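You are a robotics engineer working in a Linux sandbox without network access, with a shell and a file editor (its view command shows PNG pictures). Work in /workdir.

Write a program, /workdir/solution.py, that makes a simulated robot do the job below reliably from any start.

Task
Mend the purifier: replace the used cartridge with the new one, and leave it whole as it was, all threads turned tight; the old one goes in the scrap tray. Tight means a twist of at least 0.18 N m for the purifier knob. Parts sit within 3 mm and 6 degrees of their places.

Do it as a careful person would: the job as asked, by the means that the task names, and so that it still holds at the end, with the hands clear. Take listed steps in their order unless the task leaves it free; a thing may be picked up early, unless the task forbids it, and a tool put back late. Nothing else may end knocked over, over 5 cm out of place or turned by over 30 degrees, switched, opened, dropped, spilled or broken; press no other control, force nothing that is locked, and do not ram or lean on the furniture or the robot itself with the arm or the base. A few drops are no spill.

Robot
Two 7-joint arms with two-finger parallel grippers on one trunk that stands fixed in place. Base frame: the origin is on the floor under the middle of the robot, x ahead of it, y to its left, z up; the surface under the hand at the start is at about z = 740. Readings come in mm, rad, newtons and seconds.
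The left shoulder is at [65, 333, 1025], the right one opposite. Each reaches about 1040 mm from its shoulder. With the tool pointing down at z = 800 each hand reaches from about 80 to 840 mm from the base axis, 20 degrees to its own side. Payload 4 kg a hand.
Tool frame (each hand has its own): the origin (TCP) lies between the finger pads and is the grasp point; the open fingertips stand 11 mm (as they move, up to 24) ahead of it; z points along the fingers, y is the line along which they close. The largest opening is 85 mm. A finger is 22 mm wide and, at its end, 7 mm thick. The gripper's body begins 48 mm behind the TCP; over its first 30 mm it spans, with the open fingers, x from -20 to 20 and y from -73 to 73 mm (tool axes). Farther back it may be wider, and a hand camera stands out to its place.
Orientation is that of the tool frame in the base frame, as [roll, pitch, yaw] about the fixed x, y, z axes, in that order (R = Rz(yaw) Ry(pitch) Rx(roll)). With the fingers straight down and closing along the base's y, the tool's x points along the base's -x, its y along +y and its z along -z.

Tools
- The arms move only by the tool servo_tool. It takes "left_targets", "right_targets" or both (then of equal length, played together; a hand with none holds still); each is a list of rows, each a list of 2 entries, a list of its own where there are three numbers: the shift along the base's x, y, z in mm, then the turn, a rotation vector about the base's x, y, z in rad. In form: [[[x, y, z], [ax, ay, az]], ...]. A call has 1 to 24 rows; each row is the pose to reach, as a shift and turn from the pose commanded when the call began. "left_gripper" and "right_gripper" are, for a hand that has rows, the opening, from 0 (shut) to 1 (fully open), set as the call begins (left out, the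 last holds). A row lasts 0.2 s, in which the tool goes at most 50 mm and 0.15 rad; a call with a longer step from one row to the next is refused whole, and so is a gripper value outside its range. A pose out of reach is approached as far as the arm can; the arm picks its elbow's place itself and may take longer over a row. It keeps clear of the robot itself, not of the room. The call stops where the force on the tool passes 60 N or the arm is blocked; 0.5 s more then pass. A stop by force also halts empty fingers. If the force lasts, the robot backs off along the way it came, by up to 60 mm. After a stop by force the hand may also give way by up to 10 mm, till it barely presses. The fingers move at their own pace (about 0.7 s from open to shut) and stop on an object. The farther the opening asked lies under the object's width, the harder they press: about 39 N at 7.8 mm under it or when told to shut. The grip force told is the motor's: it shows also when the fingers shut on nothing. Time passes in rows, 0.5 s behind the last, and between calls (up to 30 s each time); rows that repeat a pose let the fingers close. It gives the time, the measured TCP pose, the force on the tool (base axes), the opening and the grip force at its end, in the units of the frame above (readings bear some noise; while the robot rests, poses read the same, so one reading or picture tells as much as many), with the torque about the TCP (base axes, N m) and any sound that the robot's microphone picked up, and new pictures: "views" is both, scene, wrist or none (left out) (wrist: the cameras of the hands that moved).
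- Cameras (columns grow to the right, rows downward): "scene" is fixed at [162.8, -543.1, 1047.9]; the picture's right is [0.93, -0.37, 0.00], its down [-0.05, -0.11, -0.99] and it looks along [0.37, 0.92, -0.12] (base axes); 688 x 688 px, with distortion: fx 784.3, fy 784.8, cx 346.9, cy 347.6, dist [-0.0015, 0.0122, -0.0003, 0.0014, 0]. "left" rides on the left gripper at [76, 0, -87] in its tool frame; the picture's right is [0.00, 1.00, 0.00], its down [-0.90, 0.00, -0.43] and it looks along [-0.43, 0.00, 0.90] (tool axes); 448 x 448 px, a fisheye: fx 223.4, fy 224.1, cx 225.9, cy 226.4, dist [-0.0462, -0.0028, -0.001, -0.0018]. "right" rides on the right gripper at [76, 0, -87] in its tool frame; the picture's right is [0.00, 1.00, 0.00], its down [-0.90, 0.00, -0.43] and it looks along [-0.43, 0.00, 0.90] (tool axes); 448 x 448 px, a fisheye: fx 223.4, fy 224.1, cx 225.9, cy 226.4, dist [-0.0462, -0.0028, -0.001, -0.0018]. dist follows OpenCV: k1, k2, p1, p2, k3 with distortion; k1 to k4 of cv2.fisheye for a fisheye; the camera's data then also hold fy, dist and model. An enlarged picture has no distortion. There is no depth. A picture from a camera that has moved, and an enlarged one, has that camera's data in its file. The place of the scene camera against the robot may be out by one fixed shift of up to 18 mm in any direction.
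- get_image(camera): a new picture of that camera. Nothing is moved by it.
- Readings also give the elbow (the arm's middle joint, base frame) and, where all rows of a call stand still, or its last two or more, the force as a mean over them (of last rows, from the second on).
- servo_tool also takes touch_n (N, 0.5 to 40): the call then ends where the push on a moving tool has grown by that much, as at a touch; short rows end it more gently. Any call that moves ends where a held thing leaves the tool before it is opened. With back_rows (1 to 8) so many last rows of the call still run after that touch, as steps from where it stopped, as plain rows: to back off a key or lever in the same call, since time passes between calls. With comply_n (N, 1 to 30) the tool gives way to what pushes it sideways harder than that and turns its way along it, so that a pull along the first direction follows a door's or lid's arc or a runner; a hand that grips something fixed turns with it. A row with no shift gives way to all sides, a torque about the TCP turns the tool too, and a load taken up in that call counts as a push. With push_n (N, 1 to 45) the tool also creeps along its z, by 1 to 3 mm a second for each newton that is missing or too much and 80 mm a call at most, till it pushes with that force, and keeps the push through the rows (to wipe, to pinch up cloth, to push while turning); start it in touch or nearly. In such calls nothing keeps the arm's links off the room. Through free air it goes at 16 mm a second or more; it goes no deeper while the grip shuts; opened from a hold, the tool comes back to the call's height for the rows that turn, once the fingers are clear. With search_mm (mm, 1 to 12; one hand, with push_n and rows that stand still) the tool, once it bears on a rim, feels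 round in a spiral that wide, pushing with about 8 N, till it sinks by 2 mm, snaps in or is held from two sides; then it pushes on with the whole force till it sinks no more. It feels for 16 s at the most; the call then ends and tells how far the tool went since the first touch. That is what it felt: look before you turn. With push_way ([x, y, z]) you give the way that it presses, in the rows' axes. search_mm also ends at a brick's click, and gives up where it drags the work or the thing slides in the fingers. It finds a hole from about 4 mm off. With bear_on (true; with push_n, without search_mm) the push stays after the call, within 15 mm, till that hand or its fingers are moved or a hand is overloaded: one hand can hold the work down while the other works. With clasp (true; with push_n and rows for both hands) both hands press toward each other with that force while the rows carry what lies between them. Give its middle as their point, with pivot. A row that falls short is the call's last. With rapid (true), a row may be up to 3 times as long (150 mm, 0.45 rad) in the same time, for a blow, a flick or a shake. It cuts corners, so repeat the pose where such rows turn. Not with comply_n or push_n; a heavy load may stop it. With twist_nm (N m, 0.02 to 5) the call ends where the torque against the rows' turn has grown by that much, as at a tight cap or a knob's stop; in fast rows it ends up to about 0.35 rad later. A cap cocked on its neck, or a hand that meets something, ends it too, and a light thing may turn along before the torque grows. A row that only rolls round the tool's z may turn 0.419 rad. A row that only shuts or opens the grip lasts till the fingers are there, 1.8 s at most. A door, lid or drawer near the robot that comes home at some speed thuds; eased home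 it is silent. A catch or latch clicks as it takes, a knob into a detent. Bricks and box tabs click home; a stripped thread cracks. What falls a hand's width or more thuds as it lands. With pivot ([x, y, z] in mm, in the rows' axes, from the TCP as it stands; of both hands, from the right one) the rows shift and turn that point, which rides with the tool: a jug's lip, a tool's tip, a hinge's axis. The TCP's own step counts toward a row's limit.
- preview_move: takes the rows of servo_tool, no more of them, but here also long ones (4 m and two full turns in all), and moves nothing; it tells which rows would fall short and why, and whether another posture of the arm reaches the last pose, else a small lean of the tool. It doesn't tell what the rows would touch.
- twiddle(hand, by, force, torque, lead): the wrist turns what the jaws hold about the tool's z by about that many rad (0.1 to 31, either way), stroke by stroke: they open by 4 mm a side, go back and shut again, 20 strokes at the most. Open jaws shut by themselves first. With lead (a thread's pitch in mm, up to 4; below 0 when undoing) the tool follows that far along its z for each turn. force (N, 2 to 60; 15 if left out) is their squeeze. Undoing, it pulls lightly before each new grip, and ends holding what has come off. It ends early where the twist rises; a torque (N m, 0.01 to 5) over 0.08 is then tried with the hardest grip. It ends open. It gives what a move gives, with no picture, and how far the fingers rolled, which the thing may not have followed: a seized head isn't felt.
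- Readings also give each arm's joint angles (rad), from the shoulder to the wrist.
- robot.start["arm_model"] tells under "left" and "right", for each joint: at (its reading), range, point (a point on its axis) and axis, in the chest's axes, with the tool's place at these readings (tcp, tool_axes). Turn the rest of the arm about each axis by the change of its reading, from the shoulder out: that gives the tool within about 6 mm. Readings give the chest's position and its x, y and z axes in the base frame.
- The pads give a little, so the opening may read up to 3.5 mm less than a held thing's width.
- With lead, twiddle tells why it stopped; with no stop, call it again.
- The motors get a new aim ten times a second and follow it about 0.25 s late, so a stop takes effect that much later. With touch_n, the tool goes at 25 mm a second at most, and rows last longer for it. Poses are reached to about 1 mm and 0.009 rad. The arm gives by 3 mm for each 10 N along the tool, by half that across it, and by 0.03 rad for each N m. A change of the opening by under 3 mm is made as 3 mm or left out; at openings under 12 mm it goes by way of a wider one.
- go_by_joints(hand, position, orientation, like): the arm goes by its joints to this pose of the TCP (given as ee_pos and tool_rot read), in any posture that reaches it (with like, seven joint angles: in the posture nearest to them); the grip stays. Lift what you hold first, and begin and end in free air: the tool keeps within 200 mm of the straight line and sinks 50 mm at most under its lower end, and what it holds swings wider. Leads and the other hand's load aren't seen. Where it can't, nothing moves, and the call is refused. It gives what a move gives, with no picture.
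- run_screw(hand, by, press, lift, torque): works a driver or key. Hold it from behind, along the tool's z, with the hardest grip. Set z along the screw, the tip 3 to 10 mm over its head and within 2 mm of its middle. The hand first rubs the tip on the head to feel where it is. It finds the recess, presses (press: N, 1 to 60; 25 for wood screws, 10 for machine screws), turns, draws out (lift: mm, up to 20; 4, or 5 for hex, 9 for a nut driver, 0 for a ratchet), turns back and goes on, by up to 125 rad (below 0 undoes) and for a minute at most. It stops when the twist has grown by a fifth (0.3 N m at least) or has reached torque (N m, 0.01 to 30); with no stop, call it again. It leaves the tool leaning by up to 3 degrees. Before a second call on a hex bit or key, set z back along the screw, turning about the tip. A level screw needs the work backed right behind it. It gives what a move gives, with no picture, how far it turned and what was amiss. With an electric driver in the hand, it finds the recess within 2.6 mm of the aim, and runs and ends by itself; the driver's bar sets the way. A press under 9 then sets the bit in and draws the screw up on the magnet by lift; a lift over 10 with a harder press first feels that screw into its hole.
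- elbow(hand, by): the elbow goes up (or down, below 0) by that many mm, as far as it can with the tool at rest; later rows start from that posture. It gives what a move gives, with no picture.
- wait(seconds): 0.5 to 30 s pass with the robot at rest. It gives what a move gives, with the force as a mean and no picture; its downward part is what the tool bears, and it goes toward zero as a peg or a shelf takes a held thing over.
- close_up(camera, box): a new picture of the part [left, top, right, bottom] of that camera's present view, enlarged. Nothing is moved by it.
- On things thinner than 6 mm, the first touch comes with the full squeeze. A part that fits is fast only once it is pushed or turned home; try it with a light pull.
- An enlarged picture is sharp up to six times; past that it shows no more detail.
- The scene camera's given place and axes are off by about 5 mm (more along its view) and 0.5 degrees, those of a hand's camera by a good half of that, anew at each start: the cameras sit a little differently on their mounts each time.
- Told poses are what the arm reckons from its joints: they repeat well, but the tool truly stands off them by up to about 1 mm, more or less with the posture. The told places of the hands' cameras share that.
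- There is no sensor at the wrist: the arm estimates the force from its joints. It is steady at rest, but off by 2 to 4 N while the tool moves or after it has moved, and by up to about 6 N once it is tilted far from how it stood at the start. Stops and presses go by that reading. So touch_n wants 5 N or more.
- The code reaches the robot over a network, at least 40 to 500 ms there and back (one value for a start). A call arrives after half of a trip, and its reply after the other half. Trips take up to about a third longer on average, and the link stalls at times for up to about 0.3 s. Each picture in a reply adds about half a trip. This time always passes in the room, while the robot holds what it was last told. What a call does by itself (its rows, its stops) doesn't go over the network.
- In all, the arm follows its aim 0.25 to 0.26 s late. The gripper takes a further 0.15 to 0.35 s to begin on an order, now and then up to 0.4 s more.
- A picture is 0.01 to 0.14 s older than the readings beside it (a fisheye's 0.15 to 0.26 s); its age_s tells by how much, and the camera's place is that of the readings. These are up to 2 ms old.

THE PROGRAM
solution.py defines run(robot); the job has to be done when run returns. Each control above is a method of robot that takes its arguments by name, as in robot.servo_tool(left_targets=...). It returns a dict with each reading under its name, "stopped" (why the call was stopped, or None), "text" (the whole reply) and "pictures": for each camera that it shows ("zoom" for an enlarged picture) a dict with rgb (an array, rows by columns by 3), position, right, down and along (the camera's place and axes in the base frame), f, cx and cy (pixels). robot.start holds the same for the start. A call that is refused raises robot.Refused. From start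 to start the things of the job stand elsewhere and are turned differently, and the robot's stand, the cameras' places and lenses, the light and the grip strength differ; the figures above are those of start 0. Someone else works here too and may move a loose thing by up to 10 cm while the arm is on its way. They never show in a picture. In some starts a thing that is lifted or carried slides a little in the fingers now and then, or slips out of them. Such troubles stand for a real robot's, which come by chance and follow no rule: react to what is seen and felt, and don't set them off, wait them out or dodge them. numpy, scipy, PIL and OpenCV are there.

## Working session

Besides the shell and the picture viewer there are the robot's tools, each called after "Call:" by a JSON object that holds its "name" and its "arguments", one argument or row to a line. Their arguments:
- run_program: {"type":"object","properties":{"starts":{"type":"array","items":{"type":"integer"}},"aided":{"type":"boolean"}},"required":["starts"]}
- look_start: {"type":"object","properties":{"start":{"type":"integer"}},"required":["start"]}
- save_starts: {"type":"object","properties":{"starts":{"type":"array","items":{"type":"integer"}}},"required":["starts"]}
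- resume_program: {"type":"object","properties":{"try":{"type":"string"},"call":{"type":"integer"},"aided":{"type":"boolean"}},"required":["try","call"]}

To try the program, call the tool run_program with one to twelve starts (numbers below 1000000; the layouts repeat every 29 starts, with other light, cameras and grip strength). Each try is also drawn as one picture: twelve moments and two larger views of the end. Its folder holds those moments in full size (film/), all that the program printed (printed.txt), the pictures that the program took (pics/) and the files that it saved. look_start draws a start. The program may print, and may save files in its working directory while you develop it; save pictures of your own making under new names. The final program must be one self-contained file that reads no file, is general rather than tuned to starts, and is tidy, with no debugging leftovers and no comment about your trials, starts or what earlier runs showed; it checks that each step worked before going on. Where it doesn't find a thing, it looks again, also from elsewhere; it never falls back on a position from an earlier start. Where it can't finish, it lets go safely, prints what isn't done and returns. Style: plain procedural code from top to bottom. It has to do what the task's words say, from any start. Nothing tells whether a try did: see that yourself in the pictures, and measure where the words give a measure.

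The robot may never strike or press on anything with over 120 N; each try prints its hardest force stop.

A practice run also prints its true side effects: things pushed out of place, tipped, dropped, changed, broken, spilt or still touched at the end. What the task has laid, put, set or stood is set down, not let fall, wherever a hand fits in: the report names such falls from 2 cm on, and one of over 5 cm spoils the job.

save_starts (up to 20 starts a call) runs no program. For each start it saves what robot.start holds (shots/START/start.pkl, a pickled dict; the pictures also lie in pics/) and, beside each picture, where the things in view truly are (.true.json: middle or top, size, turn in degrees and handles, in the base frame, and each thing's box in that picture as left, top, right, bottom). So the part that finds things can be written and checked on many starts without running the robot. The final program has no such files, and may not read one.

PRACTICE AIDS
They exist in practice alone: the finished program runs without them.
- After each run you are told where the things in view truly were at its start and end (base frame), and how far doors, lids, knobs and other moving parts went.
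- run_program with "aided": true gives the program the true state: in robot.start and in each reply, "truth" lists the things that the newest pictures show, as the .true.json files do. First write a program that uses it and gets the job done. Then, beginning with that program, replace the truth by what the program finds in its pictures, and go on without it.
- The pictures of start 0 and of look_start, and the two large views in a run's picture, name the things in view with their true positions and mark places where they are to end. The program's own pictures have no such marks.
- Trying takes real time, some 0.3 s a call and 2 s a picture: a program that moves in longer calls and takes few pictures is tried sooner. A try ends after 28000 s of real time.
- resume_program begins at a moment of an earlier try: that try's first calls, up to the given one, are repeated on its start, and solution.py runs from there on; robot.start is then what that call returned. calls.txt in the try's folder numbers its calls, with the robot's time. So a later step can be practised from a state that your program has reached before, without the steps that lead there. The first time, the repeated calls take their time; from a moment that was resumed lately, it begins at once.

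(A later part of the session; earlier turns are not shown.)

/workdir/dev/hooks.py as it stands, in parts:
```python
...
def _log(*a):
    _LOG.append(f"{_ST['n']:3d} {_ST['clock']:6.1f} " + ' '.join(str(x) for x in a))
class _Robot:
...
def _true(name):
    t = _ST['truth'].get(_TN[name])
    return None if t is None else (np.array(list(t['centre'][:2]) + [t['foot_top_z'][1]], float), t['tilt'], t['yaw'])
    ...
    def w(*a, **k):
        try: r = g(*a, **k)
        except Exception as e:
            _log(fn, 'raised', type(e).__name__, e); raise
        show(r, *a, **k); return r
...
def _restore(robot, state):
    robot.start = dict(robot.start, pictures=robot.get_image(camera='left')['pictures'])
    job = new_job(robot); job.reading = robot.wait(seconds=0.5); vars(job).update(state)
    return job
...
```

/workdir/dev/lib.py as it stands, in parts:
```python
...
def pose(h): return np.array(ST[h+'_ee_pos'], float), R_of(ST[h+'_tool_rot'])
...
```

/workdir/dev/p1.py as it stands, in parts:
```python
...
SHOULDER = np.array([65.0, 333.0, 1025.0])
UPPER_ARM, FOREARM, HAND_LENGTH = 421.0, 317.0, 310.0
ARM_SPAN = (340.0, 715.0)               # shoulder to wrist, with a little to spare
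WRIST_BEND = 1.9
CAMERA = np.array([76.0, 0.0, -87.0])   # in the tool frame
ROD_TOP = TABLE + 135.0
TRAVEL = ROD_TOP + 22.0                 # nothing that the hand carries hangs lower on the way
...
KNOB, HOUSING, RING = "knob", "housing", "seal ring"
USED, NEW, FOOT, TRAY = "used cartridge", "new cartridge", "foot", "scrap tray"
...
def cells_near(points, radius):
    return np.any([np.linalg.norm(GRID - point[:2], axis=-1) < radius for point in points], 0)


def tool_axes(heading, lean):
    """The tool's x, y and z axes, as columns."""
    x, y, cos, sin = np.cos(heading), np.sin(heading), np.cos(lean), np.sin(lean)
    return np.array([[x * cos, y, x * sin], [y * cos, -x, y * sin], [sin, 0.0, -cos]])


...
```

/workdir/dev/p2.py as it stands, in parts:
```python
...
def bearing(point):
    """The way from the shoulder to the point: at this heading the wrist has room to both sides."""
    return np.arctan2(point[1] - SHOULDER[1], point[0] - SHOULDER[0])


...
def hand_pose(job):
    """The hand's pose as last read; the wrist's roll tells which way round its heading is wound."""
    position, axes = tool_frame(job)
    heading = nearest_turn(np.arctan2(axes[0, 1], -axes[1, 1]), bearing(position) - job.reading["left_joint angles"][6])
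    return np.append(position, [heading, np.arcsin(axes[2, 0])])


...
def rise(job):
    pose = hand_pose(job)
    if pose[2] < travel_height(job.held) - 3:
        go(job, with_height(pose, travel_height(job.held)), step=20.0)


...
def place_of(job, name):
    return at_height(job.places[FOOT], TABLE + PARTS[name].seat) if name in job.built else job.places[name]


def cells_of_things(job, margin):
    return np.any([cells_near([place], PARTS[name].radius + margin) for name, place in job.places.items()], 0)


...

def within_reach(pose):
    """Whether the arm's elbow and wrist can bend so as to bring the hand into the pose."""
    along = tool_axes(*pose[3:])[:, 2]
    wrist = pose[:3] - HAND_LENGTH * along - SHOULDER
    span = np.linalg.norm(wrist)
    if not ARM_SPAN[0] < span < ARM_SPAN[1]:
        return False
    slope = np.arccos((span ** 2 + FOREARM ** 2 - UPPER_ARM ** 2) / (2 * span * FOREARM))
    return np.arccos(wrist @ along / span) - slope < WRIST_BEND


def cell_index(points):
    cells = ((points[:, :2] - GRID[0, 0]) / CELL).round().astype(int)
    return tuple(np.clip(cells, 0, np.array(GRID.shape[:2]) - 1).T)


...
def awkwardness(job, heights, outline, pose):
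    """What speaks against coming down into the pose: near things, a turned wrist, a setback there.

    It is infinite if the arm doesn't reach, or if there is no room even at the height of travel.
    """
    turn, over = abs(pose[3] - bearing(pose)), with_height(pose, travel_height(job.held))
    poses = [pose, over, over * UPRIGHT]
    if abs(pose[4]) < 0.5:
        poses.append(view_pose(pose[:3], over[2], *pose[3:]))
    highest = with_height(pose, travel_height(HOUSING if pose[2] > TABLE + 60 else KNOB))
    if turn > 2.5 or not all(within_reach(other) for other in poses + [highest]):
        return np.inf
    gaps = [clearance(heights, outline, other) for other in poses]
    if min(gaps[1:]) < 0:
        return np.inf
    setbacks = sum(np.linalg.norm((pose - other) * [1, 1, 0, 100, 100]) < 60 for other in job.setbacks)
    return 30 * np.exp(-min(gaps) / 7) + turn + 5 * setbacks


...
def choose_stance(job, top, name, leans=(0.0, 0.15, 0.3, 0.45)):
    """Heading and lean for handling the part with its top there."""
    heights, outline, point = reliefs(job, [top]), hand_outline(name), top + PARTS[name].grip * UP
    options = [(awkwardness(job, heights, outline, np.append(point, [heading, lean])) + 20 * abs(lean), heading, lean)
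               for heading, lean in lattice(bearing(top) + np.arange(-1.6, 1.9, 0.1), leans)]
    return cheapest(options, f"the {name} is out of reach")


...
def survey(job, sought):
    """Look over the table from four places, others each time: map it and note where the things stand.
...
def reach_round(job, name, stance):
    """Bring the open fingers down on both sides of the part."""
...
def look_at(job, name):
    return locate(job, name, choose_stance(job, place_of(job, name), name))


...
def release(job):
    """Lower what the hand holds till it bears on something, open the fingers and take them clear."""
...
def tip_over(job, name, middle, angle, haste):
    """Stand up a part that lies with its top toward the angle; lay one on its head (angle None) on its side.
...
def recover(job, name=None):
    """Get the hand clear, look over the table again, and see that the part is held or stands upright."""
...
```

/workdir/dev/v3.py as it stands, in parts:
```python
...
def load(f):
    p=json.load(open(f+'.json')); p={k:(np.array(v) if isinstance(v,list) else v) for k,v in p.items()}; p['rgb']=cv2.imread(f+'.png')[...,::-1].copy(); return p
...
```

```bash
cd /workdir; sed -n 421,900p dev/p2.py
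```

```text
    if on_thread:
        top = top + THREAD * UP

    def pose_at(z):
        return np.append(at_height(top, z) - tool_axes(heading, job.lean) @ job.hold, [heading, job.lean])

    go(job, with_height(pose_at(top[2]), travel_height(name)))
    job.hold, job.lean = see_between_fingers(job, name, job.lean)
    go(job, with_height(pose_at(top[2]), travel_height(name)))
    if goal == FOOT:
        for _ in range(2):
            go(job, pose_at(ROD_TOP + 6 + part.height), step=10.0)
    if feel_down(job, pose_at(top[2] + 4)) > 3 and goal == FOOT:
        job.reading = job.robot.servo_tool(left_targets=[[[0, 0, 0], [0, 0, 0]]] * 3, push_n=8, search_mm=4,
                                           push_way=[0, 0, -1])
        top = at_height(tool_frame(job)[0] + tool_frame(job)[1] @ job.hold, top[2])
        feel_down(job, pose_at(top[2] + 4))
    miss = feel_down(job, pose_at(top[2] - 9), step=1.5) - 9
    if not -8 < miss < (3 if goal == FOOT else 7):
        raise Setback(f"the {name} didn't come to rest where it should ({miss:.0f} mm off)")
    job.held = None
    job.done.add((name, goal))
    if goal == FOOT:
        job.built.append(name)
    else:
        job.places[name] = top
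    if not on_thread:
        set_fingers(job, 2 * part.radius + 20)
        rise(job)


def run_knob_down(job):
    """Turn the knob down its thread till it meets the housing."""
    if not holds(job, KNOB) or abs(job.lean) > 0.04:
        set_fingers(job, 60.0)
        rise(job)
        reach_round(job, KNOB, [bearing(job.places[FOOT]), 0.0])
    seat = place_of(job, KNOB) + PARTS[KNOB].grip * UP
    for turns in range(2, 10, 2):
        job.reading = job.robot.twiddle(hand="left", by=4 * np.pi, force=20, torque=0.08, lead=PITCH)
        if job.reading["stopped"]:
            break
        go(job, np.append(seat + max(THREAD - turns * PITCH, 0) * UP, [hand_pose(job)[3], 0.0]))
    go(job, np.append(seat, [bearing(seat) + 0.4, 0.0]), left_gripper=60 / 85)
    if see_between_fingers(job, KNOB, 0.0)[0][2] < PARTS[KNOB].grip - THREAD / 2:
        job.done.remove((KNOB, FOOT))
        raise Setback("the knob stopped short of its seat")


def turn_a_little(job, **options):
    """Turn the hand clockwise by a small step. Returns the twist that it then feels."""
    rows = [[[0, 0, 0], [0, 0, -0.017 * i]] for i in (1, 2, 3)]
    job.reading = job.robot.servo_tool(left_targets=rows, **options)
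    return job.reading["left_torque"][2]


def tighten_knob(job):
    """Turn the knob on by small steps till its twist is well over tight.

    The hand bears on it meanwhile, or the foot would spin on the table. The twist is felt only
    roughly, so means are compared with those of the same steps with open fingers.
    """
    idle, twists = np.mean([turn_a_little(job) for _ in range(6)]), []
    set_fingers(job, 0.0)
    if not holds(job, KNOB):
        raise Setback("the fingers didn't shut on the knob")
    push = 0.33 * job.reading["left_gripper_force"]
    while len(twists) < 18 and (len(twists) < 9 or np.mean(twists[-4:]) < 2 * TIGHT):
        twists.append(turn_a_little(job, push_n=push) - idle)
    set_fingers(job, 60.0)
    rise(job)
    if np.mean(twists[-4:]) < TIGHT:
        raise Setback("the knob doesn't feel tight")


def look_at(job, name):
    return locate(job, name, choose_stance(job, place_of(job, name), name))


def bring(job, name, goal):
    """Take the part to its goal, unless it was put there already, and see that it stands there."""
    if (name, goal) not in job.done:
        if name == KNOB and name in job.built:
            unscrew_knob(job)
        elif job.held != name:
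            pick_up(job, name)
        put_down(job, name, goal)
    if (name, goal) == (KNOB, FOOT):
        run_knob_down(job)
        tighten_knob(job)
    top = look_at(job, name)
    if goal == TRAY and np.linalg.norm((top - locate(job, TRAY, hand_pose(job)[3:]))[:2]) > 45:
        job.done.remove((name, goal))
        raise Setback(f"the {name} isn't in the {TRAY}")


def get_ready(job):
    """Move the right hand aside, bring the left one over the table and find the things."""
    aside = np.array([380.0, -300.0, 1120.0])
    shift = aside - job.reading["right_ee_pos"]
    count = int(np.linalg.norm(shift) / 40) + 1
    job.reading = job.robot.servo_tool(right_targets=[[(shift * (i + 1) / count).tolist(), [0, 0, 0]]
                                                      for i in range(count)])
    if np.linalg.norm(aside - job.reading["right_ee_pos"]) > 30:
        raise Stuck("the right hand doesn't get out of the way")
    job.reading = job.robot.go_by_joints(hand="left", position=[460, 280, 1080], orientation=[np.pi, 0, 0],
                                         like=[0.15, 0.2, 0.0, 1.5, 0.0, 1.45, 0.15])
    survey(job, job.places)
    if job.lost:
        raise Setback(f"the {job.lost[0]} doesn't show")
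    job.ground = job.free | cells_of_things(job, 15)


# ---------------------------------------------------------------- when a step goes wrong

def release(job):
    """Lower what the hand holds till it bears on something, open the fingers and take them clear."""
    name = job.held
    if name and holds(job, name):
        feel_down(job, with_height(hand_pose(job), TABLE + 18), step=3.0)
    job.held = None
    set_fingers(job, 2 * PARTS[name].radius + 20 if name else 85.0)
    rise(job)


def stands(job, name, on_rod):
    """Whether the part stands upright on the rod, or else on the table where it was last seen."""
    if on_rod and name not in job.built:
        job.built.append(name)
    try:
        look_at(job, name)
    except Setback:
        if on_rod:
            job.built.remove(name)
            job.done.discard((name, FOOT))
        return False
    if on_rod:
        job.places.pop(name, None)
    return True


def see_lying(job, name, pictures):
    """The middle of a part that lies on its side, and the way in which its top points."""
    part = PARTS[name]
    cells = (CELL * ndimage.distance_transform_edt(job.ground) > 0.6 * part.radius) & ~cells_of_things(job, 0)
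    for reach in (200, 1500):
        middle, _, score = find_lying(pictures, name, cells & cells_near([job.fell_from], reach))
        if score > 0.5:
            job.free |= job.ground & cells_near([middle], part.height / 2 + part.radius)
            views = look_down(job, middle, choose_stance(job, at_height(middle, ROD_TOP), name))
            middle, angle, score = find_lying(views, name, cells_near([middle], 30))
        if score > 0.65:
            break
    else:
        raise Setback(f"the {name} doesn't show anywhere")
    ends = np.array([angle, angle + np.pi])
    if name == HOUSING:         # its blue band is near its top
        bands = [at_height(middle, TABLE + 58) + np.outer(np.arange(18, 29), way(end)) for end in ends]
        tone = sample(tones(views[0]), project(views[0], np.array(bands))).mean(1)
        return middle, ends[np.argmax(tone[:, 1] - tone[:, 0])]
    return middle, ends[np.argmax([(middle - job.fell_from) @ way(end) for end in ends])]


def swing_to(job, pose):
    """Go over the pose at the height of travel, with the hand upright on the way."""
    for waypoint in (hand_pose(job) * UPRIGHT, pose * UPRIGHT, pose):
        go(job, with_height(waypoint, travel_height(job.held)))


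def shift_part(job, name, start, end, side):
    """Take the part with the hand in the pose start and set it down with the hand in the pose end.

    side: 1 if the part's top, when it lies, points along the hand's heading, else -1.
    """
    set_fingers(job, 2 * PARTS[name].radius + 18)
    swing_to(job, start)
    if feel_down(job, start) > 4:
        raise Setback(f"the fingers met something over the {name}")
    set_fingers(job, 0.0)
    if not holds(job, name):
        raise Setback(f"the fingers didn't shut on the {name}")
    job.held = name
    for pose in (end, start):
        try:
            rise(job)
            swing_to(job, pose)
            break
        except Setback:
            job.setbacks.append(pose)
    pose = hand_pose(job)
    job.fell_from = pose[:3] - 80 * side * way(pose[3])
    job.places[name] = at_height(pose, TABLE + PARTS[name].height)
    release(job)


def tip_over(job, name, middle, angle, haste):
    """Stand up a part that lies with its top toward the angle; lay one on its head (angle None) on its side.

    The hand takes it leaning one way and sets it down leaning the other. Where it has too little
    room for that (haste: how little will do), the part is only moved to a better place.
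    """
    part = PARTS[name]
    if angle is None:       # low, high: the TCP over the table, before and after; ahead: its offset from the middle
        angles, low, high, ahead, tip = np.arange(0, 6.2, 0.3), part.height + 3, part.radius + 8, 8.0, 0.9 * TIP
    else:
        angles, low, high = [angle], part.radius + 8, max(part.height - 15, 26.0)
        ahead, tip = max(part.height / 2 - 15, 6.0), part.tip * TIP
    plain = lattice(np.linspace(-0.7, 0.7, 5) * (part.height / 2 - 5), [0.0, -0.25, 0.25])
    heights, outline, options = reliefs(job), hand_outline(name), []
    for toward, side in lattice(angles, [1, -1]):
        leans = tip[::int(side)]
        heading = nearest_turn(toward + (side < 0) * np.pi, bearing(middle))
        for shift, lean in [(ahead, leans[0]), *plain]:
            pose = np.append(at_height(middle + shift * way(toward), TABLE + low), [heading, lean])
            cost = awkwardness(job, heights, outline, pose)
            cost = 2 * cost - haste if lean == leans[0] else cost + 5 * abs(lean) + 0.02 * abs(shift)
            options.append((cost, pose, shift, side, leans))
    start, shift, side, leans = cheapest(options, f"the {name} lies out of reach")
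    if start[4] == leans[0]:
        end = parking_pose(job, name, [(0.0, TABLE + high, leans[1])])
    else:
        grips = [(side * shift, TABLE + low, start[4]), (side * ahead, TABLE + low, leans[0])]
        end = parking_pose(job, name, grips, part.height / 2)
    shift_part(job, name, start, end, side)


def recover(job, name=None):
    """Get the hand clear, look over the table again, and see that the part is held or stands upright."""
    if job.held and not holds(job, job.held):
        job.fell_from = tool_frame(job)[0]
        job.held = None
    if not job.held:
        set_fingers(job, 85.0)
    for haste in (15, 30, 45, 60, 75):
        if name and not job.held and name not in job.built:
            job.places.setdefault(name, at_height(job.fell_from, TABLE + PARTS[name].height))
        pictures = survey(job, [name])
        if not name or job.held:
            return
        if name in job.places and name not in job.lost and stands(job, name, False):
            return
        job.places.pop(name, None)
        if stands(job, name, True):
            return
        tip_over(job, name, *see_lying(job, name, pictures), haste)
    raise Setback(f"the {name} won't stand up")


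def persist(job, step, *arguments):
    """Do the step; after a setback, recover and try it again."""
    for attempt in range(6):
        try:
            if attempt:
                recover(job, *arguments[:1])
            return step(job, *arguments)
        except (Setback, job.robot.Refused) as setback:
            reason = str(setback)
            job.setbacks.append(hand_pose(job))
            print("Setback:", reason)
    raise Stuck(reason)


def let_go(job):
    """Stand what the hand holds on the table, or else on what lies under it, and take the hand clear."""
    with suppress(Setback, Stuck, job.robot.Refused):
        if job.held:
            rise(job)
            put_down(job, job.held, None)
    with suppress(Setback, job.robot.Refused):
        release(job)


# ---------------------------------------------------------------- the job

def new_job(robot):
    """What the program knows: at first only what the things are and how the purifier is built."""
    job = SimpleNamespace(robot=robot, reading=robot.start, mount=np.zeros(6), surveys=0, setbacks=[], fell_from=np.zeros(3),
                          ground=True, front=-np.inf, wall=np.inf,
                          held=None, built=[USED, RING, HOUSING, KNOB], done=set())
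    job.places = {name: np.array([0.0, 0.0, TABLE + PARTS[name].height]) for name in (FOOT, NEW, TRAY)}
    position, axes = tool_frame(job)
    lens = robot.start["pictures"]["left"]
    job.lens = dict(lens, position=(lens["position"] - position) @ axes,
                    **{axis: lens[axis] @ axes for axis in ("right", "down", "along")})
    return job


def run(robot):
    job = new_job(robot)
    steps = [(KNOB, None), (HOUSING, None), (RING, None), (USED, TRAY),
             (NEW, FOOT), (RING, FOOT), (HOUSING, FOOT), (KNOB, FOOT), (USED, TRAY)]
    try:
        persist(job, get_ready)
        persist(job, calibrate)
        while steps:
            persist(job, bring, *steps[0])
            steps.pop(0)
        print("Done: the new cartridge is in, the knob is tight and the used cartridge stands in the tray.")
    except Stuck as reason:
        let_go(job)
        left = dict.fromkeys(f"{name} to the {goal or 'table'}" for name, goal in steps)
        print(f"Stopped, as {reason}. Not done:", ", ".join(left))
```

```bash
cd /workdir; cat dev/hooks.py; cat dev/x7.py; cat dev/x6.py; cat dev/build.sh dev/ev.sh dev/lg.sh; dev/lg.sh 030_start38 "fingers met" 10 2
```

```text
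# ================= development hooks (not part of the final program)
import pickle as _pk, time as _tm, traceback as _tb
np.set_printoptions(precision=2, suppress=True, linewidth=220)
_LOG, _REC, _ST = [], [], dict(n=0, truth={}, clock=0)
_TN = {KNOB: 'purifier knob', HOUSING: 'purifier housing', RING: 'seal ring', USED: 'used cartridge', NEW: 'new cartridge', FOOT: 'purifier foot', TRAY: 'scrap tray'}
def _log(*a):
    _LOG.append(f"{_ST['n']:3d} {_ST['clock']:6.1f} " + ' '.join(str(x) for x in a))
class _Robot:
    def __init__(s, r): s.r = r; s.start = r.start; s.Refused = r.Refused
    def __getattr__(s, k):
        def f(**kw):
            r = getattr(s.r, k)(**kw); _ST['n'] += 1
            T = {t['name']: t for t in r.get('truth', []) if 'centre' in t}
            if r.get('pictures'): _ST['truth'] = T
            if 'left_ee_pos' in r:
                _ST['clock'] = r['clock']; _ST['tcp'] = (r['left_ee_pos'], r['left_tool_rot'], r['left_gripper_width'])
                ex = [l[:150].split('; the commanded')[0].replace('the force on the tool changed by as much as was asked', 'TOUCH') for l in r['text'].split('\n') if l and not l.startswith(('clock', 'left_', 'right_', 'chest', 'left joints allow', 'right joints allow'))]
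                o = {a: b for a, b in kw.items() if 'targets' not in a and a != 'hand'}
                _log('   ', k[:5], len(kw.get('left_targets', [])), o or '', r['left_ee_pos'], r['left_tool_rot'], 'F', r['left_force'], 'Tz', r['left_torque'][2], 'w', r['left_gripper_width'], r['left_gripper_force'], 'j7', r['left_joint angles'][6], 'el', r['left_elbow'], ex or '')
            return r
        return f
def _true(name):
    t = _ST['truth'].get(_TN[name])
    return None if t is None else (np.array(list(t['centre'][:2]) + [t['foot_top_z'][1]], float), t['tilt'], t['yaw'])
def _wrap(fn, show):
    g = globals()[fn]
    def w(*a, **k):
        try: r = g(*a, **k)
        except Exception as e:
            _log(fn, 'raised', type(e).__name__, e); raise
        show(r, *a, **k); return r
    globals()[fn] = w
def _fit(r, picture, name, top, axes, shifts, tilts=(0.0,), held=False):
    t = _true(name); p = top + axes @ r[0][:3]
    _log('  fit', name, 'held' if held else '', r[0], 'share %.2f' % r[1], 'at', p, 'err', None if t is None else (p - t[0], t[1]))
    _REC.append(dict(n=_ST['n'], pic=picture, tcp=_ST.get('tcp'), name=name, top=top, axes=axes, tilts=tilts, held=held, res=r, true=t))
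_wrap('fit_rims', _fit)
_wrap('best_match', lambda r, pics, looks, cells: len(looks[-1][1]) != 8 and _log('  match', len(pics), looks[0][0], looks[-1][0], cells.sum(), '->', r[0], '%.2f' % r[1]))
_FISH = []
_wrap('take_picture', lambda r, job: _FISH.append(dict(n=_ST['n'], shot=r, held=job.held, built=list(job.built), places=dict(job.places), tint=getattr(job, 'tint', None), truth=dict(_ST['truth']), tcp=_ST['tcp'])))
_wrap('locate', lambda r, job, name, st: _log('LOCATE', name, r, 'true', _true(name)))
_wrap('solve_mount', lambda r, *a: _log('MOUNT', r[0][:3], r[0][3:] * 1000, r[1], 'miss %.2f' % r[2]))
_wrap('choose_stance', lambda r, job, top, name, *a: _log('STANCE', name, top, np.array(r)))
_wrap('see_between_fingers', lambda r, job, name, lean: _log('HOLD', name, r[0], '%.3f' % r[1]))
_wrap('survey', lambda r, job, *a: _log('SURVEY', job.places, 'front', job.front, 'wall', job.wall, 'spout %.0f' % np.degrees(job.spout), 'true', {n: _true(n) for n in job.places}))
_wrap('bring', lambda r, job, name, goal: _log('BROUGHT', name, goal, {n: _true(n) for n in (name, FOOT)}))
_wrap("go", lambda *a, **k: None)
def _tk(r, job):
    job.robot.get_image(camera='left'); k = _true(KNOB); f = _true(FOOT)
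    if k and f: _log('TIGHT rel', (k[2] - f[2] + 180) % 360 - 180, k, f)
_wrap('tighten_knob', _tk)
_wrap('find_lying', lambda r, pics, name, cells: _log('LYING', name, r[0], '%.0f %.2f' % (np.degrees(r[1]), r[2]), _ST['truth'].get(_TN[name])))
_wrap('see_lying', lambda r, job, name, pics: _log('TOP toward %.0f' % np.degrees(r[1])))
_wrap('parking_pose', lambda r, job, name, *a: _log('PARK', name, r))
_wrap('shift_part', lambda r, job, name, a, b, c: _log('SHIFTED', name, a, b))
_wrap('run_knob_down', lambda r, job: _tk(r, job))
_run = run
def run(robot):
    try: _run(_Robot(robot))
    except Exception: print(_tb.format_exc()[-900:]); _log(_tb.format_exc())
    open('log.txt', 'w').write('\n'.join(_LOG) + '\n'); _pk.dump(_REC, open('rec.pkl', 'wb')); _pk.dump(_FISH, open('fish.pkl', 'wb'))
_JOBS = {}
def _snap(r, job, *a, **k):
    _JOBS[_ST['n']] = _pk.dumps({k: v for k, v in vars(job).items() if k not in ('robot', 'reading', 'lens', 'free')})
_wrap('bring', _snap); _wrap('calibrate', _snap); _wrap('note_held', _snap)
_STEPS = [(KNOB, None), (HOUSING, None), (RING, None), (USED, TRAY), (NEW, FOOT), (RING, FOOT), (HOUSING, FOOT), (KNOB, FOOT), (USED, TRAY)]
def _restore(robot, state):
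    robot.start = dict(robot.start, pictures=robot.get_image(camera='left')['pictures'])
    job = new_job(robot); job.reading = robot.wait(seconds=0.5); vars(job).update(state)
    return job
_run1 = run
def run(robot):
    _run1(robot); _pk.dump(_JOBS, open('jobs.pkl', 'wb'))

def _P(x, y, z): return np.array([x, y, z], float)
def _run(robot):
    st = dict(mount=np.array([1.9, 2.35, 1.18, .00489, .0036, .00348]), built=[], held=None, front=312,
            places={FOOT: _P(458, 125, 762), TRAY: _P(431, 355, 770), USED: _P(432, 355, 824), KNOB: _P(595, 319, 764), HOUSING: _P(597, 52, 842), RING: _P(589, 416, 756), NEW: _P(617, 217, 820)})
    job = _restore(robot, st); survey(job, []); job.ground = job.free | cells_of_things(job, 15)
    for name in (KNOB,):
        try:
            for haste in (15, 45):
                look_at(job, name); p = job.places.pop(name); job.free |= cells_near([p], 30); tip_over(job, name, p, None, haste)
                if abs(hand_pose(job)[4]) > 0.4: break
                survey(job, [])
            _log(' X laid', name)
            recover(job, name)
            _log(' X recovered', name, _true(name))
            reach_round(job, name, choose_stance(job, place_of(job, name), name)); rise(job)
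        except Setback as e: print(name, e); release(job)

def _P(x, y, z): return np.array([x, y, z], float)
def _run(robot):
    if robot.start['left_ee_pos'][0] > 600:
        name = NEW; st = dict(mount=np.array([1.9, 2.35, 1.18, .00489, .0036, .00348]), built=[], held=NEW,
            places={FOOT: _P(458, 125, 762), TRAY: _P(431, 355, 770), USED: _P(432, 355, 824), KNOB: _P(595, 319, 764), HOUSING: _P(597, 52, 842), RING: _P(589, 416, 756)})
    else:
        name = HOUSING; st = dict(mount=np.array([0.35, 0.34, 8.12, .00647, -.00277, .00207]), built=[NEW, RING], held=HOUSING,
            places={FOOT: _P(593, 116, 762), TRAY: _P(592, 372, 770), USED: _P(593, 374, 824), KNOB: _P(451, 115, 764)})
    job = _restore(robot, st); job.surveys = 1
    job.ground = (GRID[..., 0] > 345) & (GRID[..., 0] < 700) & (GRID[..., 1] > 0) & (GRID[..., 1] < 490)
    first = [1]
    def step(job, *a):
        if first and first.pop(): raise Setback('test')
        bring(job, *a)
    persist(job, step, name, FOOT)
#!/bin/bash
# build.sh [clean | extra files]
cd /workdir; cat dev/p1.py dev/p2.py > dev/sol.py
if [ "$1" = clean ]; then cp dev/sol.py solution.py; else cat dev/sol.py dev/hooks.py "$@" > solution.py; fi
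python3 -c "import ast;ast.parse(open('solution.py').read())" && wc -l solution.py
#!/bin/bash
# ev.sh run : events only
grep "LYING\|TOP t\|SHIFTED\|raised\|BROUGHT\| X \|heard\|Traceback\|Error" runs/$1/log.txt | grep -v "bring raised\|tip_up raised\|go raised Setback the .* slipped" | sed "s/array//g; s/  */ /g; s/{'name': '[a-z ]*', 'centre'://; s/'size': \[[^]]*\], //; s/, 'foot_top_z.*//; s/, 'foot': .*//; s/ el \[[^]]*\]//" | cut -c1-${2:-170}
#!/bin/bash
# lg.sh run pattern before after [count]
grep -v "  match\|  fit" runs/$1/log.txt | sed 's/ el \[[^]]*\]//; s/array//g; s/the force on the tool changed by as much as was asked/TOUCH/; s/  */ /g; s/0\.\([0-9][0-9]\)[0-9]\{6,\}/.\1/g; s/12\.566370614359172/4pi/' | grep -m${5:-1} -B$3 -A$4 "$2" | cut -c1-${6:-260}
125 643.7 LYING knob [592.3 318.74 758.5 ] -38 1.02 {'name': 'purifier knob', 'centre': [592.0, 318.0, 758.0], 'size': [37.0, 37.0, 24.0], 'yaw': -126.0, 'tilt': 90, 'foot_top_z': [735.0, 782.0]}
125 643.7 TOP toward 142
125 643.7 PARK knob [591. 316. 766. 2.37 -0.45]
126 645.8 servo 1 {'left_gripper': .64} [515.1, 321.4, 924.9] [-3.141, 0.002, -0.021] F [-1.7, 0.2, -0.5] Tz -0.06 w 54.5 0.1 j7 0.152 
127 646.9 servo 2 [515.1, 321.4, 925.0] [3.137, -0.003, -0.021] F [-1.4, -0.1, -0.7] Tz -0.09 w 54.5 0.1 j7 0.159 
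128 649.0 servo 7 [587.7, 322.4, 924.7] [-3.14, 0.005, -0.655] F [-1.7, 0.8, 0.0] Tz 0.02 w 54.5 0.0 j7 0.705 
129 651.2 servo 7 [587.5, 322.7, 925.5] [-3.135, -0.565, -0.663] F [-0.9, -2.1, -0.2] Tz 0.29 w 54.5 0.0 j7 1.391 
130 656.7 servo 24 {'touch_n': 7.0} [590.1, 318.5, 820.5] [-3.123, -0.574, -0.672] F [-2.7, 0.0, -0.2] Tz 0.17 w 54.5 0.0 j7 1.679 ['the left upper arm leant on something, up to 47 N', 'hardest press of base, trunk or arm so far: 47 N']
131 657.8 servo 12 {'touch_n': 7.0} [592.0, 317.4, 820.2] [-3.119, -0.576, -0.677] F [-2.6, -0.4, -0.1] Tz 0.1 w 54.5 0.0 j7 1.677 ['the left upper arm leant on something, up to 71 N', 'hardest press of base, trunk or arm so far: 71 N', 'stops so far: 1', 'sto
132 660.0 servo 12 {'touch_n': 7.0} [595.6, 305.6, 819.3] [-3.11, -0.576, -0.691] F [-1.6, -0.7, -1.3] Tz 0.02 w 54.5 0.1 j7 1.658 ['the left upper arm leant on something, up to 70 N', 'hardest press of base, trunk or arm so far: 71 N', 'stops so far: 2', 'sto
132 660.0 shift_part raised Setback the fingers met something over the knob
133 661.5 servo 1 {'left_gripper': 1.0} [595.7, 305.7, 819.6] [-3.11, -0.578, -0.693] F [-1.6, -0.8, -1.3] Tz 0.02 w 85.2 0.1 j7 1.658 ['hardest press of base, trunk or arm so far: 71 N', 'stops so far: 2']
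134 663.6 servo 7 [595.2, 306.4, 924.8] [3.141, -0.581, -0.675] F [-1.3, -0.1, 0.8] Tz -0.04 w 85.2 0.2 j7 1.396 ['hardest press of base, trunk or arm so far: 71 N', 'stops so far: 2']
```

```bash
cd /workdir; grep -E "^(12[6-9]|13[0-4]) " runs/030_start38/log.txt | cut -c1-420; grep -l "leant" runs/*/log.txt; grep SURVEY runs/030_start38/log.txt | tail -1 | sed 's/array//g; s/  */ /g' | cut -c1-420; ls runs/030_start38 runs/030_start38/film
```

```text
126  645.8     servo 1 {'left_gripper': 0.6470588235294118} [515.1, 321.4, 924.9] [-3.141, 0.002, -0.021] F [-1.7, 0.2, -0.5] Tz -0.06 w 54.5 0.1 j7 0.152 el [249.2, 293.0, 1399.2] 
127  646.9     servo 2  [515.1, 321.4, 925.0] [3.137, -0.003, -0.021] F [-1.4, -0.1, -0.7] Tz -0.09 w 54.5 0.1 j7 0.159 el [248.0, 294.2, 1399.9] 
128  649.0     servo 7  [587.7, 322.4, 924.7] [-3.14, 0.005, -0.655] F [-1.7, 0.8, 0.0] Tz 0.02 w 54.5 0.0 j7 0.705 el [304.0, 312.9, 1366.9] 
129  651.2     servo 7  [587.5, 322.7, 925.5] [-3.135, -0.565, -0.663] F [-0.9, -2.1, -0.2] Tz 0.29 w 54.5 0.0 j7 1.391 el [226.0, 414.0, 1402.0] 
130  656.7     servo 24 {'touch_n': 7.0} [590.1, 318.5, 820.5] [-3.123, -0.574, -0.672] F [-2.7, 0.0, -0.2] Tz 0.17 w 54.5 0.0 j7 1.679 el [292.1, 485.9, 1339.0] ['the left upper arm leant on something, up to 47 N', 'hardest press of base, trunk or arm so far: 47 N']
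131  657.8     servo 12 {'touch_n': 7.0} [592.0, 317.4, 820.2] [-3.119, -0.576, -0.677] F [-2.6, -0.4, -0.1] Tz 0.1 w 54.5 0.0 j7 1.677 el [293.0, 485.9, 1338.8] ['the left upper arm leant on something, up to 71 N', 'hardest press of base, trunk or arm so far: 71 N', 'stops so far: 1', 'stopped in row 3 (left hand): the arm was blocked (upper arm on something outside)']
132  660.0     servo 12 {'touch_n': 7.0} [595.6, 305.6, 819.3] [-3.11, -0.576, -0.691] F [-1.6, -0.7, -1.3] Tz 0.02 w 54.5 0.1 j7 1.658 el [297.9, 479.0, 1337.9] ['the left upper arm leant on something, up to 70 N', 'hardest press of base, trunk or arm so far: 71 N', 'stops so far: 2', 'stopped in row 4 (left hand): the arm was blocked (upper arm on something outside)']
132  660.0 shift_part raised Setback the fingers met something over the knob
133  661.5     servo 1 {'left_gripper': 1.0} [595.7, 305.7, 819.6] [-3.11, -0.578, -0.693] F [-1.6, -0.8, -1.3] Tz 0.02 w 85.2 0.1 j7 1.658 el [297.9, 479.0, 1337.9] ['hardest press of base, trunk or arm so far: 71 N', 'stops so far: 2']
134  663.6     servo 7  [595.2, 306.4, 924.8] [3.141, -0.581, -0.675] F [-1.3, -0.1, 0.8] Tz -0.04 w 85.2 0.2 j7 1.396 el [234.0, 411.2, 1399.0] ['hardest press of base, trunk or arm so far: 71 N', 'stops so far: 2']
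runs/028_start38/log.txt
runs/030_start38/log.txt
112 630.4 SURVEY {'foot': ([460.56, 126.62, 762. ]), 'scrap tray': ([432.21, 357.18, 770. ]), 'used cartridge': ([435.32, 353.4 , 824. ]), 'housing': ([595.73, 57.37, 842. ]), 'seal ring': ([591.01, 414.99, 756. ]), 'new cartridge': ([616.98, 217.61, 820. ]), 'knob': ([592.41, 318. , 764. ])} front 318.0 wall 544.0 spout 346 true {'foot': (([470., 113., 875.]), 0, -108.0), 'scrap tray': (([430., 354., 770.]), 0, -64.
runs/030_start38:
calls.txt
film
film.png
fish.pkl
jobs.pkl
log.txt
pics
printed.txt
rec.pkl
solution.py

runs/030_start38/film:
00_401s.png
01_424s.png
02_447s.png
03_472s.png
04_497s.png
05_528s.png
06_528s.png
07_557s.png
08_587s.png
09_620s.png
10_657s.png
11_664s.png
```

```bash
cd /workdir; grep -h "leant" runs/028_start38/log.txt | cut -c1-330 | head -3
cat > dev/t20.py <<'E'
import re, glob, numpy as np, sys
from scipy.spatial.transform import Rotation
import matplotlib; matplotlib.use('Agg')
rows=[]
for f in sorted(glob.glob('runs/0[1-9][0-9]_*/log.txt')):
    t=open(f).read(); w=re.findall(r'wall ([\d.]+)',t); wall=float(w[-1]) if w else np.nan
    for l in t.split('\n'):
        m=re.search(r'\[([-\d.]+), ([-\d.]+), ([-\d.]+)\] \[([-\d.]+), ([-\d.]+), ([-\d.]+)\] F .* el \[([-\d.]+), ([-\d.]+), ([-\d.]+)\]',l)
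        if m and 'leant' not in l:
            v=np.array(m.groups(),float); rows.append((f,v,wall,int(l.split()[0])))
S=np.array([65,333,1025.]); out=[]
for f,v,wall,n in rows:
    R=Rotation.from_euler('xyz',v[3:6]).as_matrix(); a=R[:,2]; W=v[:3]-310*a-S; u=W/np.linalg.norm(W)
    left=np.cross([0,0,1],u); left/=np.linalg.norm(left); up=np.cross(u,left); E=v[6:]-S
    if n>3: out.append((np.arctan2(E@left,E@up), a@left, a@up, a@u, np.arctan2(u[1],u[0]), v[7], wall, W[1]+333, int(f[5:8]), n))
o=np.array(out); print(len(o)); np.save('dev/elbow.npy',o)
X=np.c_[np.ones(len(o)),o[:,1],o[:,4],o[:,3]]; c=np.linalg.lstsq(X,o[:,0],rcond=None)[0]; print(c,np.percentile(o[:,0]-X@c,[0,1,10,50,90,99,100]))
for r in np.unique(o[:,8]):
    s=o[o[:,8]==r]; print(int(r),len(s),'swivel %.2f %.2f'%(s[:,0].min(),s[:,0].max()),'max el y %.0f'%s[:,5].max(),'min gap %.0f'%np.nanmin(s[:,6]-s[:,5]) if np.isfinite(s[:,6]).any() else '')
E
python3 dev/t20.py 2>&1 | tail -25
```

```text
 14  420.8     servo 24 {'left_gripper': 0.6470588235294118} [591.5, 317.0, 926.3] [3.14, 0.639, 1.541] F [-1.4, -0.1, 0.1] Tz 0.12 w 54.8 0.1 j7 -0.801 el [362.9, 347.2, 1316.9] ['the left forearm leant on something, up to 29 N']
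 15  421.9     servo 4 {'left_gripper': 0.6470588235294118} [592.5, 313.0, 928.2] [3.136, 0.656, 1.562] F [-1.6, 1.6, -1.1] Tz 0.1 w 54.8 0.0 j7 -0.812 el [361.1, 347.1, 1318.1] ['the left forearm leant on something, up to 39 N', 'stops so far: 1', 'stopped in row 2 (left hand): the arm was blocked (forearm on something outside)
 16  423.1     servo 1 {'left_gripper': 1.0} [592.5, 312.9, 927.5] [3.138, 0.658, 1.569] F [-1.6, 0.8, -1.1] Tz 0.17 w 84.8 0.0 j7 -0.812 el [361.2, 347.0, 1319.0] ['the left forearm leant on something, up to 10 N', 'stops so far: 1']
Traceback (most recent call last):
  File "/workdir/dev/t20.py", line 3, in <module>
    import matplotlib; matplotlib.use('Agg')
    ^^^^^^^^^^^^^^^^^
ModuleNotFoundError: No module named 'matplotlib'
```

```bash
cd /workdir; sed -i '/matplotlib/d' dev/t20.py; python3 dev/t20.py 2>&1 | tail -25; python3 - <<'E'
import numpy as np
o=np.load('/workdir/dev/elbow.npy')
for lo in np.arange(-0.8,0.8,0.1):
    s=o[(o[:,1]>=lo)&(o[:,1]<lo+0.1)]
    if len(s): print('%.1f'%lo,len(s),np.round(np.percentile(s[:,0],[0,10,50,90,100]),2))
E
```

```text
5895
[-0.06760722 -0.42414113 -0.13046689  0.11067362] [-1.83524037 -0.9002404  -0.2413256   0.06100977  0.17247906  0.63980224
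  0.7267005 ]
12 268 swivel -1.87 0.28 max el y 325 min gap 174
13 570 swivel -0.65 0.24 max el y 372 min gap 132
14 887 swivel -0.63 0.66 max el y 398 min gap 140
15 130 swivel -0.50 0.18 max el y 299 min gap 188
16 310 swivel -0.38 0.25 max el y 299 min gap 188
17 70 swivel -0.88 0.18 max el y 302 min gap 188
18 1539 swivel -0.81 0.69 max el y 389 min gap 98
19 126 swivel -0.96 0.17 max el y 301 min gap 193
20 132 swivel -0.62 0.17 max el y 299 min gap 193
21 1117 swivel -0.79 0.62 max el y 371 min gap 125
22 126 swivel -0.36 0.16 max el y 299 min gap 193
23 13 swivel -0.36 -0.08 max el y 300 min gap 241
24 13 swivel -0.04 0.44 max el y 331 min gap 180
25 9 swivel -0.36 -0.08 max el y 300 min gap 241
26 107 swivel -0.34 0.35 max el y 396 min gap 109
27 103 swivel -0.56 0.02 max el y 422 min gap 119
28 125 swivel -0.33 0.33 max el y 482 min gap 59
29 158 swivel -0.98 0.11 max el y 389 min gap 152
30 92 swivel -0.34 0.35 max el y 479 min gap 65
-0.7 20 [-0.52 -0.51  0.02  0.33  0.33]
-0.5 2 [0.15 0.15 0.15 0.15 0.15]
-0.4 8 [-0.59 -0.59 -0.58 -0.29  0.35]
-0.3 35 [-0.46 -0.44  0.11  0.33  0.35]
-0.2 85 [-0.31 -0.11  0.12  0.25  0.34]
-0.1 2857 [-1.87 -0.3   0.    0.13  0.68]
-0.0 2737 [-0.96 -0.3  -0.01  0.11  0.69]
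0.1 54 [-0.26 -0.25 -0.19 -0.1  -0.07]
0.2 35 [-0.33 -0.26 -0.24 -0.02  0.02]
0.3 17 [-0.26 -0.26 -0.25 -0.16 -0.15]
0.4 1 [-0.34 -0.34 -0.34 -0.34 -0.34]
0.5 19 [-0.31 -0.3  -0.06  0.08  0.08]
0.6 17 [-0.33 -0.3  -0.19 -0.13 -0.12]
0.7 8 [-0.98 -0.98 -0.96 -0.95 -0.95]
```

```bash
cd /workdir; cat > dev/t21.py <<'E'
import re, glob, numpy as np, sys
from scipy.spatial.transform import Rotation
S=np.array([65,333,1025.])
f=glob.glob('runs/'+sys.argv[1]+'/log.txt')[0]; prev=None
for l in open(f):
    m=re.search(r'\[([-\d.]+), ([-\d.]+), ([-\d.]+)\] \[([-\d.]+), ([-\d.]+), ([-\d.]+)\] F .* j7 ([-\d.]+) el \[([-\d.]+), ([-\d.]+), ([-\d.]+)\]',l)
    if not m: continue
    v=np.array(m.groups(),float); R=Rotation.from_euler('xyz',v[3:6]).as_matrix(); a=R[:,2]; W=v[:3]-310*a-S; u=W/np.linalg.norm(W)
    left=np.cross([0,0,1],u); left/=np.linalg.norm(left); up=np.cross(u,left); E=v[7:]-S; sw=np.arctan2(E@left,E@up)
    if prev is None or abs(sw-prev)>float(sys.argv[2]): print(l.split()[0],l.split()[2],v[:3].round(),'yaw %.2f j7 %.2f sw %.2f ely %.0f'%(v[5],v[6],sw,v[8])); prev=sw
E
python3 - <<'E'
import numpy as np
o=np.load('/workdir/dev/elbow.npy'); s=o[o[:,0]>0.45]
print([(int(r), len(s[s[:,8]==r])) for r in np.unique(s[:,8])])
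E
for r in runs/021_start*; do echo $r; python3 dev/t21.py $(basename $r) 0.0 | awk '{print $(NF-2)}' | sort -g | tail -1; done
```

```text
[(14, 30), (18, 19), (21, 20)]
runs/021_start33
0.19
runs/021_start34
0.50
runs/021_start37
0.62
runs/021_start38
0.60
runs/021_start39
0.54
runs/021_start41
0.62
```

```bash
cd /workdir; python3 dev/t21.py 021_start37 0.1 | head -60; grep -m1 SURVEY runs/021_start37/log.txt | sed 's/array//g; s/  */ /g' | cut -c1-220
```

```text
1 servo [ 423.  341. 1143.] yaw 3.14 j7 3.00 sw 0.25 ely 392
2 go_by [ 460.  280. 1080.] yaw -0.00 j7 -0.09 sw -0.03 ely 314
18 servo [617. 113. 924.] yaw -1.68 j7 1.22 sw 0.18 ely 253
20 servo [617. 114. 926.] yaw -0.36 j7 0.05 sw -0.07 ely 214
22 servo [616. 112. 925.] yaw 0.52 j7 -0.75 sw -0.21 ely 188
24 servo [616. 113. 926.] yaw 1.43 j7 -1.57 sw -0.36 ely 162
28 servo [617. 175. 936.] yaw -1.04 j7 0.75 sw 0.04 ely 265
29 servo [617. 189. 925.] yaw -1.59 j7 1.26 sw 0.14 ely 292
36 twidd [618. 116. 892.] yaw 1.56 j7 -1.71 sw -0.31 ely 167
42 twidd [618. 116. 902.] yaw 2.78 j7 -2.83 sw -0.48 ely 140
44 servo [465. 122. 925.] yaw 0.32 j7 -0.76 sw -0.02 ely 241
47 servo [477.  85. 925.] yaw -0.54 j7 -0.06 sw 0.09 ely 245
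91 servo [577.  72. 924.] yaw -2.20 j7 1.50 sw 0.39 ely 271
105 servo [547. 143. 925.] yaw -0.37 j7 -0.03 sw 0.06 ely 260
155 servo [577.  71. 924.] yaw -2.20 j7 1.50 sw 0.39 ely 271
164 servo [548. 144. 925.] yaw -0.37 j7 -0.03 sw 0.06 ely 259
225 twidd [618. 116. 897.] yaw 2.77 j7 2.79 sw 0.61 ely 321
229 twidd [618. 115. 891.] yaw -2.45 j7 1.84 sw 0.41 ely 289
230 servo [618. 116. 889.] yaw 0.03 j7 -0.35 sw -0.04 ely 216
245 servo [618. 116. 890.] yaw -0.57 j7 0.17 sw 0.07 ely 237
 10 18.7 SURVEY {'foot': ([614.76, 118.45, 762. ]), 'new cartridge': ([699.3, 236.5, 820. ]), 'scrap tray': ([577.15, 340.48, 770. ])} front 399.0 wall 490.0 spout 324 true {'foot': (([626., 101., 875.]), 0, -123.0), 'ne
```

```bash
cd /workdir; ls shots | tr '\n' ' '; python3 - <<'E'
import json,glob,os
for s in sorted(map(int,os.listdir('shots'))):
    d={}
    for f in glob.glob(f'shots/{s}/pics/*.true.json'):
        t=json.load(open(f)); t=t if isinstance(t,list) else t.get('things',t)
        for x in t:
            if 'centre' in x: d[x['name']]=[int(v) for v in x['centre'][:2]]
    print(s,{k[:12]:v for k,v in d.items() if k in('purifier knob','scrap tray','new cartridge')})
E
```

```text
0 1 10 11 12 13 14 15 16 17 18 19 2 20 21 22 23 24 25 26 27 28 3 4 5 6 7 8 9 0 {'new cartridg': [634, 221], 'purifier kno': [555, 152], 'scrap tray': [451, 372]}
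1 {'new cartridg': [564, 280], 'purifier kno': [416, 50], 'scrap tray': [517, 376]}
2 {'new cartridg': [598, 251], 'purifier kno': [445, 85], 'scrap tray': [440, 375]}
3 {'new cartridg': [555, 211], 'purifier kno': [483, 107], 'scrap tray': [465, 377]}
4 {'new cartridg': [696, 339], 'purifier kno': [680, 101], 'scrap tray': [545, 388]}
5 {'new cartridg': [627, 210], 'purifier kno': [496, 76], 'scrap tray': [457, 274]}
6 {'new cartridg': [527, 290], 'purifier kno': [469, 40], 'scrap tray': [384, 284]}
7 {'new cartridg': [718, 382], 'purifier kno': [556, 155]}
8 {'new cartridg': [699, 241], 'purifier kno': [618, 116], 'scrap tray': [573, 346]}
9 {'new cartridg': [617, 217], 'purifier kno': [458, 125], 'scrap tray': [430, 354]}
10 {'new cartridg': [730, 190], 'purifier kno': [593, 116], 'scrap tray': [592, 371]}
11 {'new cartridg': [617, 307], 'purifier kno': [610, 190], 'scrap tray': [588, 431]}
12 {'new cartridg': [715, 279], 'purifier kno': [566, 94], 'scrap tray': [574, 281]}
13 {'new cartridg': [687, 273], 'purifier kno': [499, 109], 'scrap tray': [522, 348]}
14 {'new cartridg': [736, 382], 'purifier kno': [550, 193]}
15 {'new cartridg': [613, 226], 'purifier kno': [425, 99], 'scrap tray': [455, 340]}
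16 {'new cartridg': [718, 325], 'purifier kno': [564, 72], 'scrap tray': [518, 347]}
17 {'new cartridg': [750, 226], 'purifier kno': [503, 107], 'scrap tray': [703, 382]}
18 {'new cartridg': [685, 332], 'purifier kno': [645, 185], 'scrap tray': [546, 352]}
19 {'new cartridg': [644, 317], 'purifier kno': [546, 124], 'scrap tray': [417, 291]}
20 {'new cartridg': [596, 303], 'purifier kno': [496, 74], 'scrap tray': [462, 258]}
21 {'new cartridg': [681, 402], 'purifier kno': [638, 252], 'scrap tray': [572, 473]}
22 {'new cartridg': [686, 264], 'purifier kno': [484, 73], 'scrap tray': [615, 372]}
23 {'new cartridg': [530, 332], 'purifier kno': [377, 149], 'scrap tray': [516, 445]}
24 {'new cartridg': [496, 249], 'purifier kno': [377, 74], 'scrap tray': [472, 392]}
25 {'new cartridg': [573, 236], 'purifier kno': [443, 89], 'scrap tray': [348, 386]}
26 {'new cartridg': [626, 279], 'purifier kno': [571, 83], 'scrap tray': [411, 332]}
27 {'new cartridg': [805, 353], 'purifier kno': [644, 201], 'scrap tray': [686, 413]}
28 {'new cartridg': [554, 375], 'purifier kno': [567, 157], 'scrap tray': [453, 415]}
```

```bash
cd /workdir; cat > dev/t20.py <<'E'
import re, glob, numpy as np, sys
from scipy.spatial.transform import Rotation
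S=np.array([65,333,1025.]); out=[]
for f in sorted(glob.glob('runs/0[1-9][0-9]_*/log.txt')):
    if int(f[5:8])<14: continue
    for l in open(f):
        m=re.search(r'servo.*\[([-\d.]+), ([-\d.]+), ([-\d.]+)\] \[([-\d.]+), ([-\d.]+), ([-\d.]+)\] F .* j7 ([-\d.]+) el \[([-\d.]+), ([-\d.]+), ([-\d.]+)\]',l)
        if not m or 'leant' in l or int(l.split()[0])<3: continue
        v=np.array(m.groups(),float); R=Rotation.from_euler('xyz',v[3:6]).as_matrix(); a=R[:,2]; W=v[:3]-310*a-S; u=W/np.linalg.norm(W)
        left=np.cross([0,0,1],u); left/=np.linalg.norm(left); up=np.cross(u,left); E=v[7:]-S
        b=np.arctan2(v[1]-333,v[0]-65); h=np.arctan2(R[0,1],-R[1,1]); near=b-v[6]; h=near+(h-near+np.pi)%(2*np.pi)-np.pi
        out.append((np.arctan2(E@left,E@up), b-h, a@left, v[6], np.linalg.norm(W), int(f[5:8]),int(l.split()[0]),int(f.split('start')[1][:-8])))
o=np.array(out)
for cols in ([3],[1],[1,2]):
    X=np.c_[np.ones(len(o)),o[:,cols]]; c=np.linalg.lstsq(X,o[:,0],rcond=None)[0]; r=o[:,0]-X@c; print(cols,c.round(3),np.percentile(r,[0,1,10,50,90,99,100]).round(2))
np.set_printoptions(suppress=True,precision=2,linewidth=200); print(o[np.argsort(-r)[:12]])
E
python3 dev/t20.py
```

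```text
[3] [-0.043  0.128] [-0.92 -0.68 -0.19  0.04  0.14  0.25  0.45]
[1] [-0.035  0.151] [-0.83 -0.62 -0.17  0.03  0.13  0.19  0.43]
[1, 2] [-0.034  0.15  -0.297] [-0.83 -0.59 -0.17  0.03  0.13  0.19  0.42]
[[  0.31  -0.46  -0.    -0.59 664.27  28.    39.    38.  ]
 [  0.44   0.29  -0.06   0.32 730.32  24.    32.    39.  ]
 [  0.28  -0.16   0.    -0.32 621.43  28.    37.    38.  ]
 [  0.2   -0.63   0.    -0.76 552.99  28.    41.    38.  ]
 [ -0.12  -1.4    0.62  -2.49 364.14  30.    56.    38.  ]
 [ -0.16  -1.4    0.62  -2.63 348.97  30.    57.    38.  ]
 [  0.18  -0.36   0.    -0.41 685.3   26.    65.    39.  ]
 [ -0.17  -1.4    0.62  -2.44 364.98  30.    62.    38.  ]
 [ -0.17  -1.4    0.62  -2.44 364.45  30.    63.    38.  ]
 [  0.18  -0.24  -0.    -0.42 426.47  28.    52.    38.  ]
 [ -0.09  -1.78   0.14  -1.89 410.19  30.    44.    38.  ]
 [ -0.09  -1.78   0.14  -1.89 410.19  30.    41.    38.  ]]
```

```bash
cd /workdir; python3 - <<'E'
s=open('dev/p2.py').read()
old=s[s.index('def within_reach(pose):'):s.index('def cell_index')]
new='''def within_reach(job, pose):
    """Whether the arm can bend so as to bring the hand into the pose, with its elbow off the wall."""
    along = tool_axes(*pose[3:])[:, 2]
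    wrist = pose[:3] - HAND_LENGTH * along - SHOULDER
    span = np.linalg.norm(wrist)
    if not ARM_SPAN[0] < span < ARM_SPAN[1]:
        return False
    out = (span ** 2 + UPPER_ARM ** 2 - FOREARM ** 2) / (2 * span)     # the elbow, along and off that line
    off = np.sqrt(UPPER_ARM ** 2 - out ** 2)
    swing = 0.15 + 0.2 * (bearing(pose) - pose[3]) - 0.3 * along[1]    # it swings out as the wrist rolls
    return (SHOULDER[1] + wrist[1] * out / span + off * np.sin(swing) < job.wall - ELBOW_ROOM
            and np.arccos(wrist @ along / span) - np.arctan2(off, span - out) < WRIST_BEND)


'''
s=s.replace(old,new).replace('within_reach(other)','within_reach(job, other)')
open('dev/p2.py','w').write(s)
s=open('dev/p1.py').read()
s=s.replace('WRIST_BEND = 1.9\n','WRIST_BEND = 1.9\nELBOW_ROOM = 75.0\n')
open('dev/p1.py','w').write(s)
E
cat > dev/x8.py <<'E'

def _P(x, y, z): return np.array([x, y, z], float)
def _run(robot):
    st = dict(mount=np.array([1.9, 2.35, 1.18, .00489, .0036, .00348]), built=[], held=None, front=312,
            places={FOOT: _P(458, 125, 762), TRAY: _P(431, 355, 770), USED: _P(432, 355, 824), KNOB: _P(595, 319, 764), HOUSING: _P(597, 52, 842), RING: _P(589, 416, 756), NEW: _P(617, 217, 820)})
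    job = _restore(robot, st); survey(job, []); job.ground = job.free | cells_of_things(job, 15)
    name = KNOB
    try:
        for haste in (15, 45):
            look_at(job, name); p = job.places.pop(name); job.free |= cells_near([p], 30); tip_over(job, name, p, None, haste)
            if abs(hand_pose(job)[4]) > 0.4: break
            survey(job, [])
        _log(' X laid', name)
        g = globals()['see_lying']
        def flipped(*a):
            m, an = g(*a); robot.close_up(camera='left', box=[170, 70, 280, 180]); return m, an
        globals()['see_lying'] = flipped
        recover(job, name)
        _log(' X recovered', name, _true(name))
        reach_round(job, name, choose_stance(job, place_of(job, name), name)); rise(job)
    except Setback as e: print(name, e); release(job)
E
dev/build.sh dev/x8.py
```

```text
1210 solution.py
```

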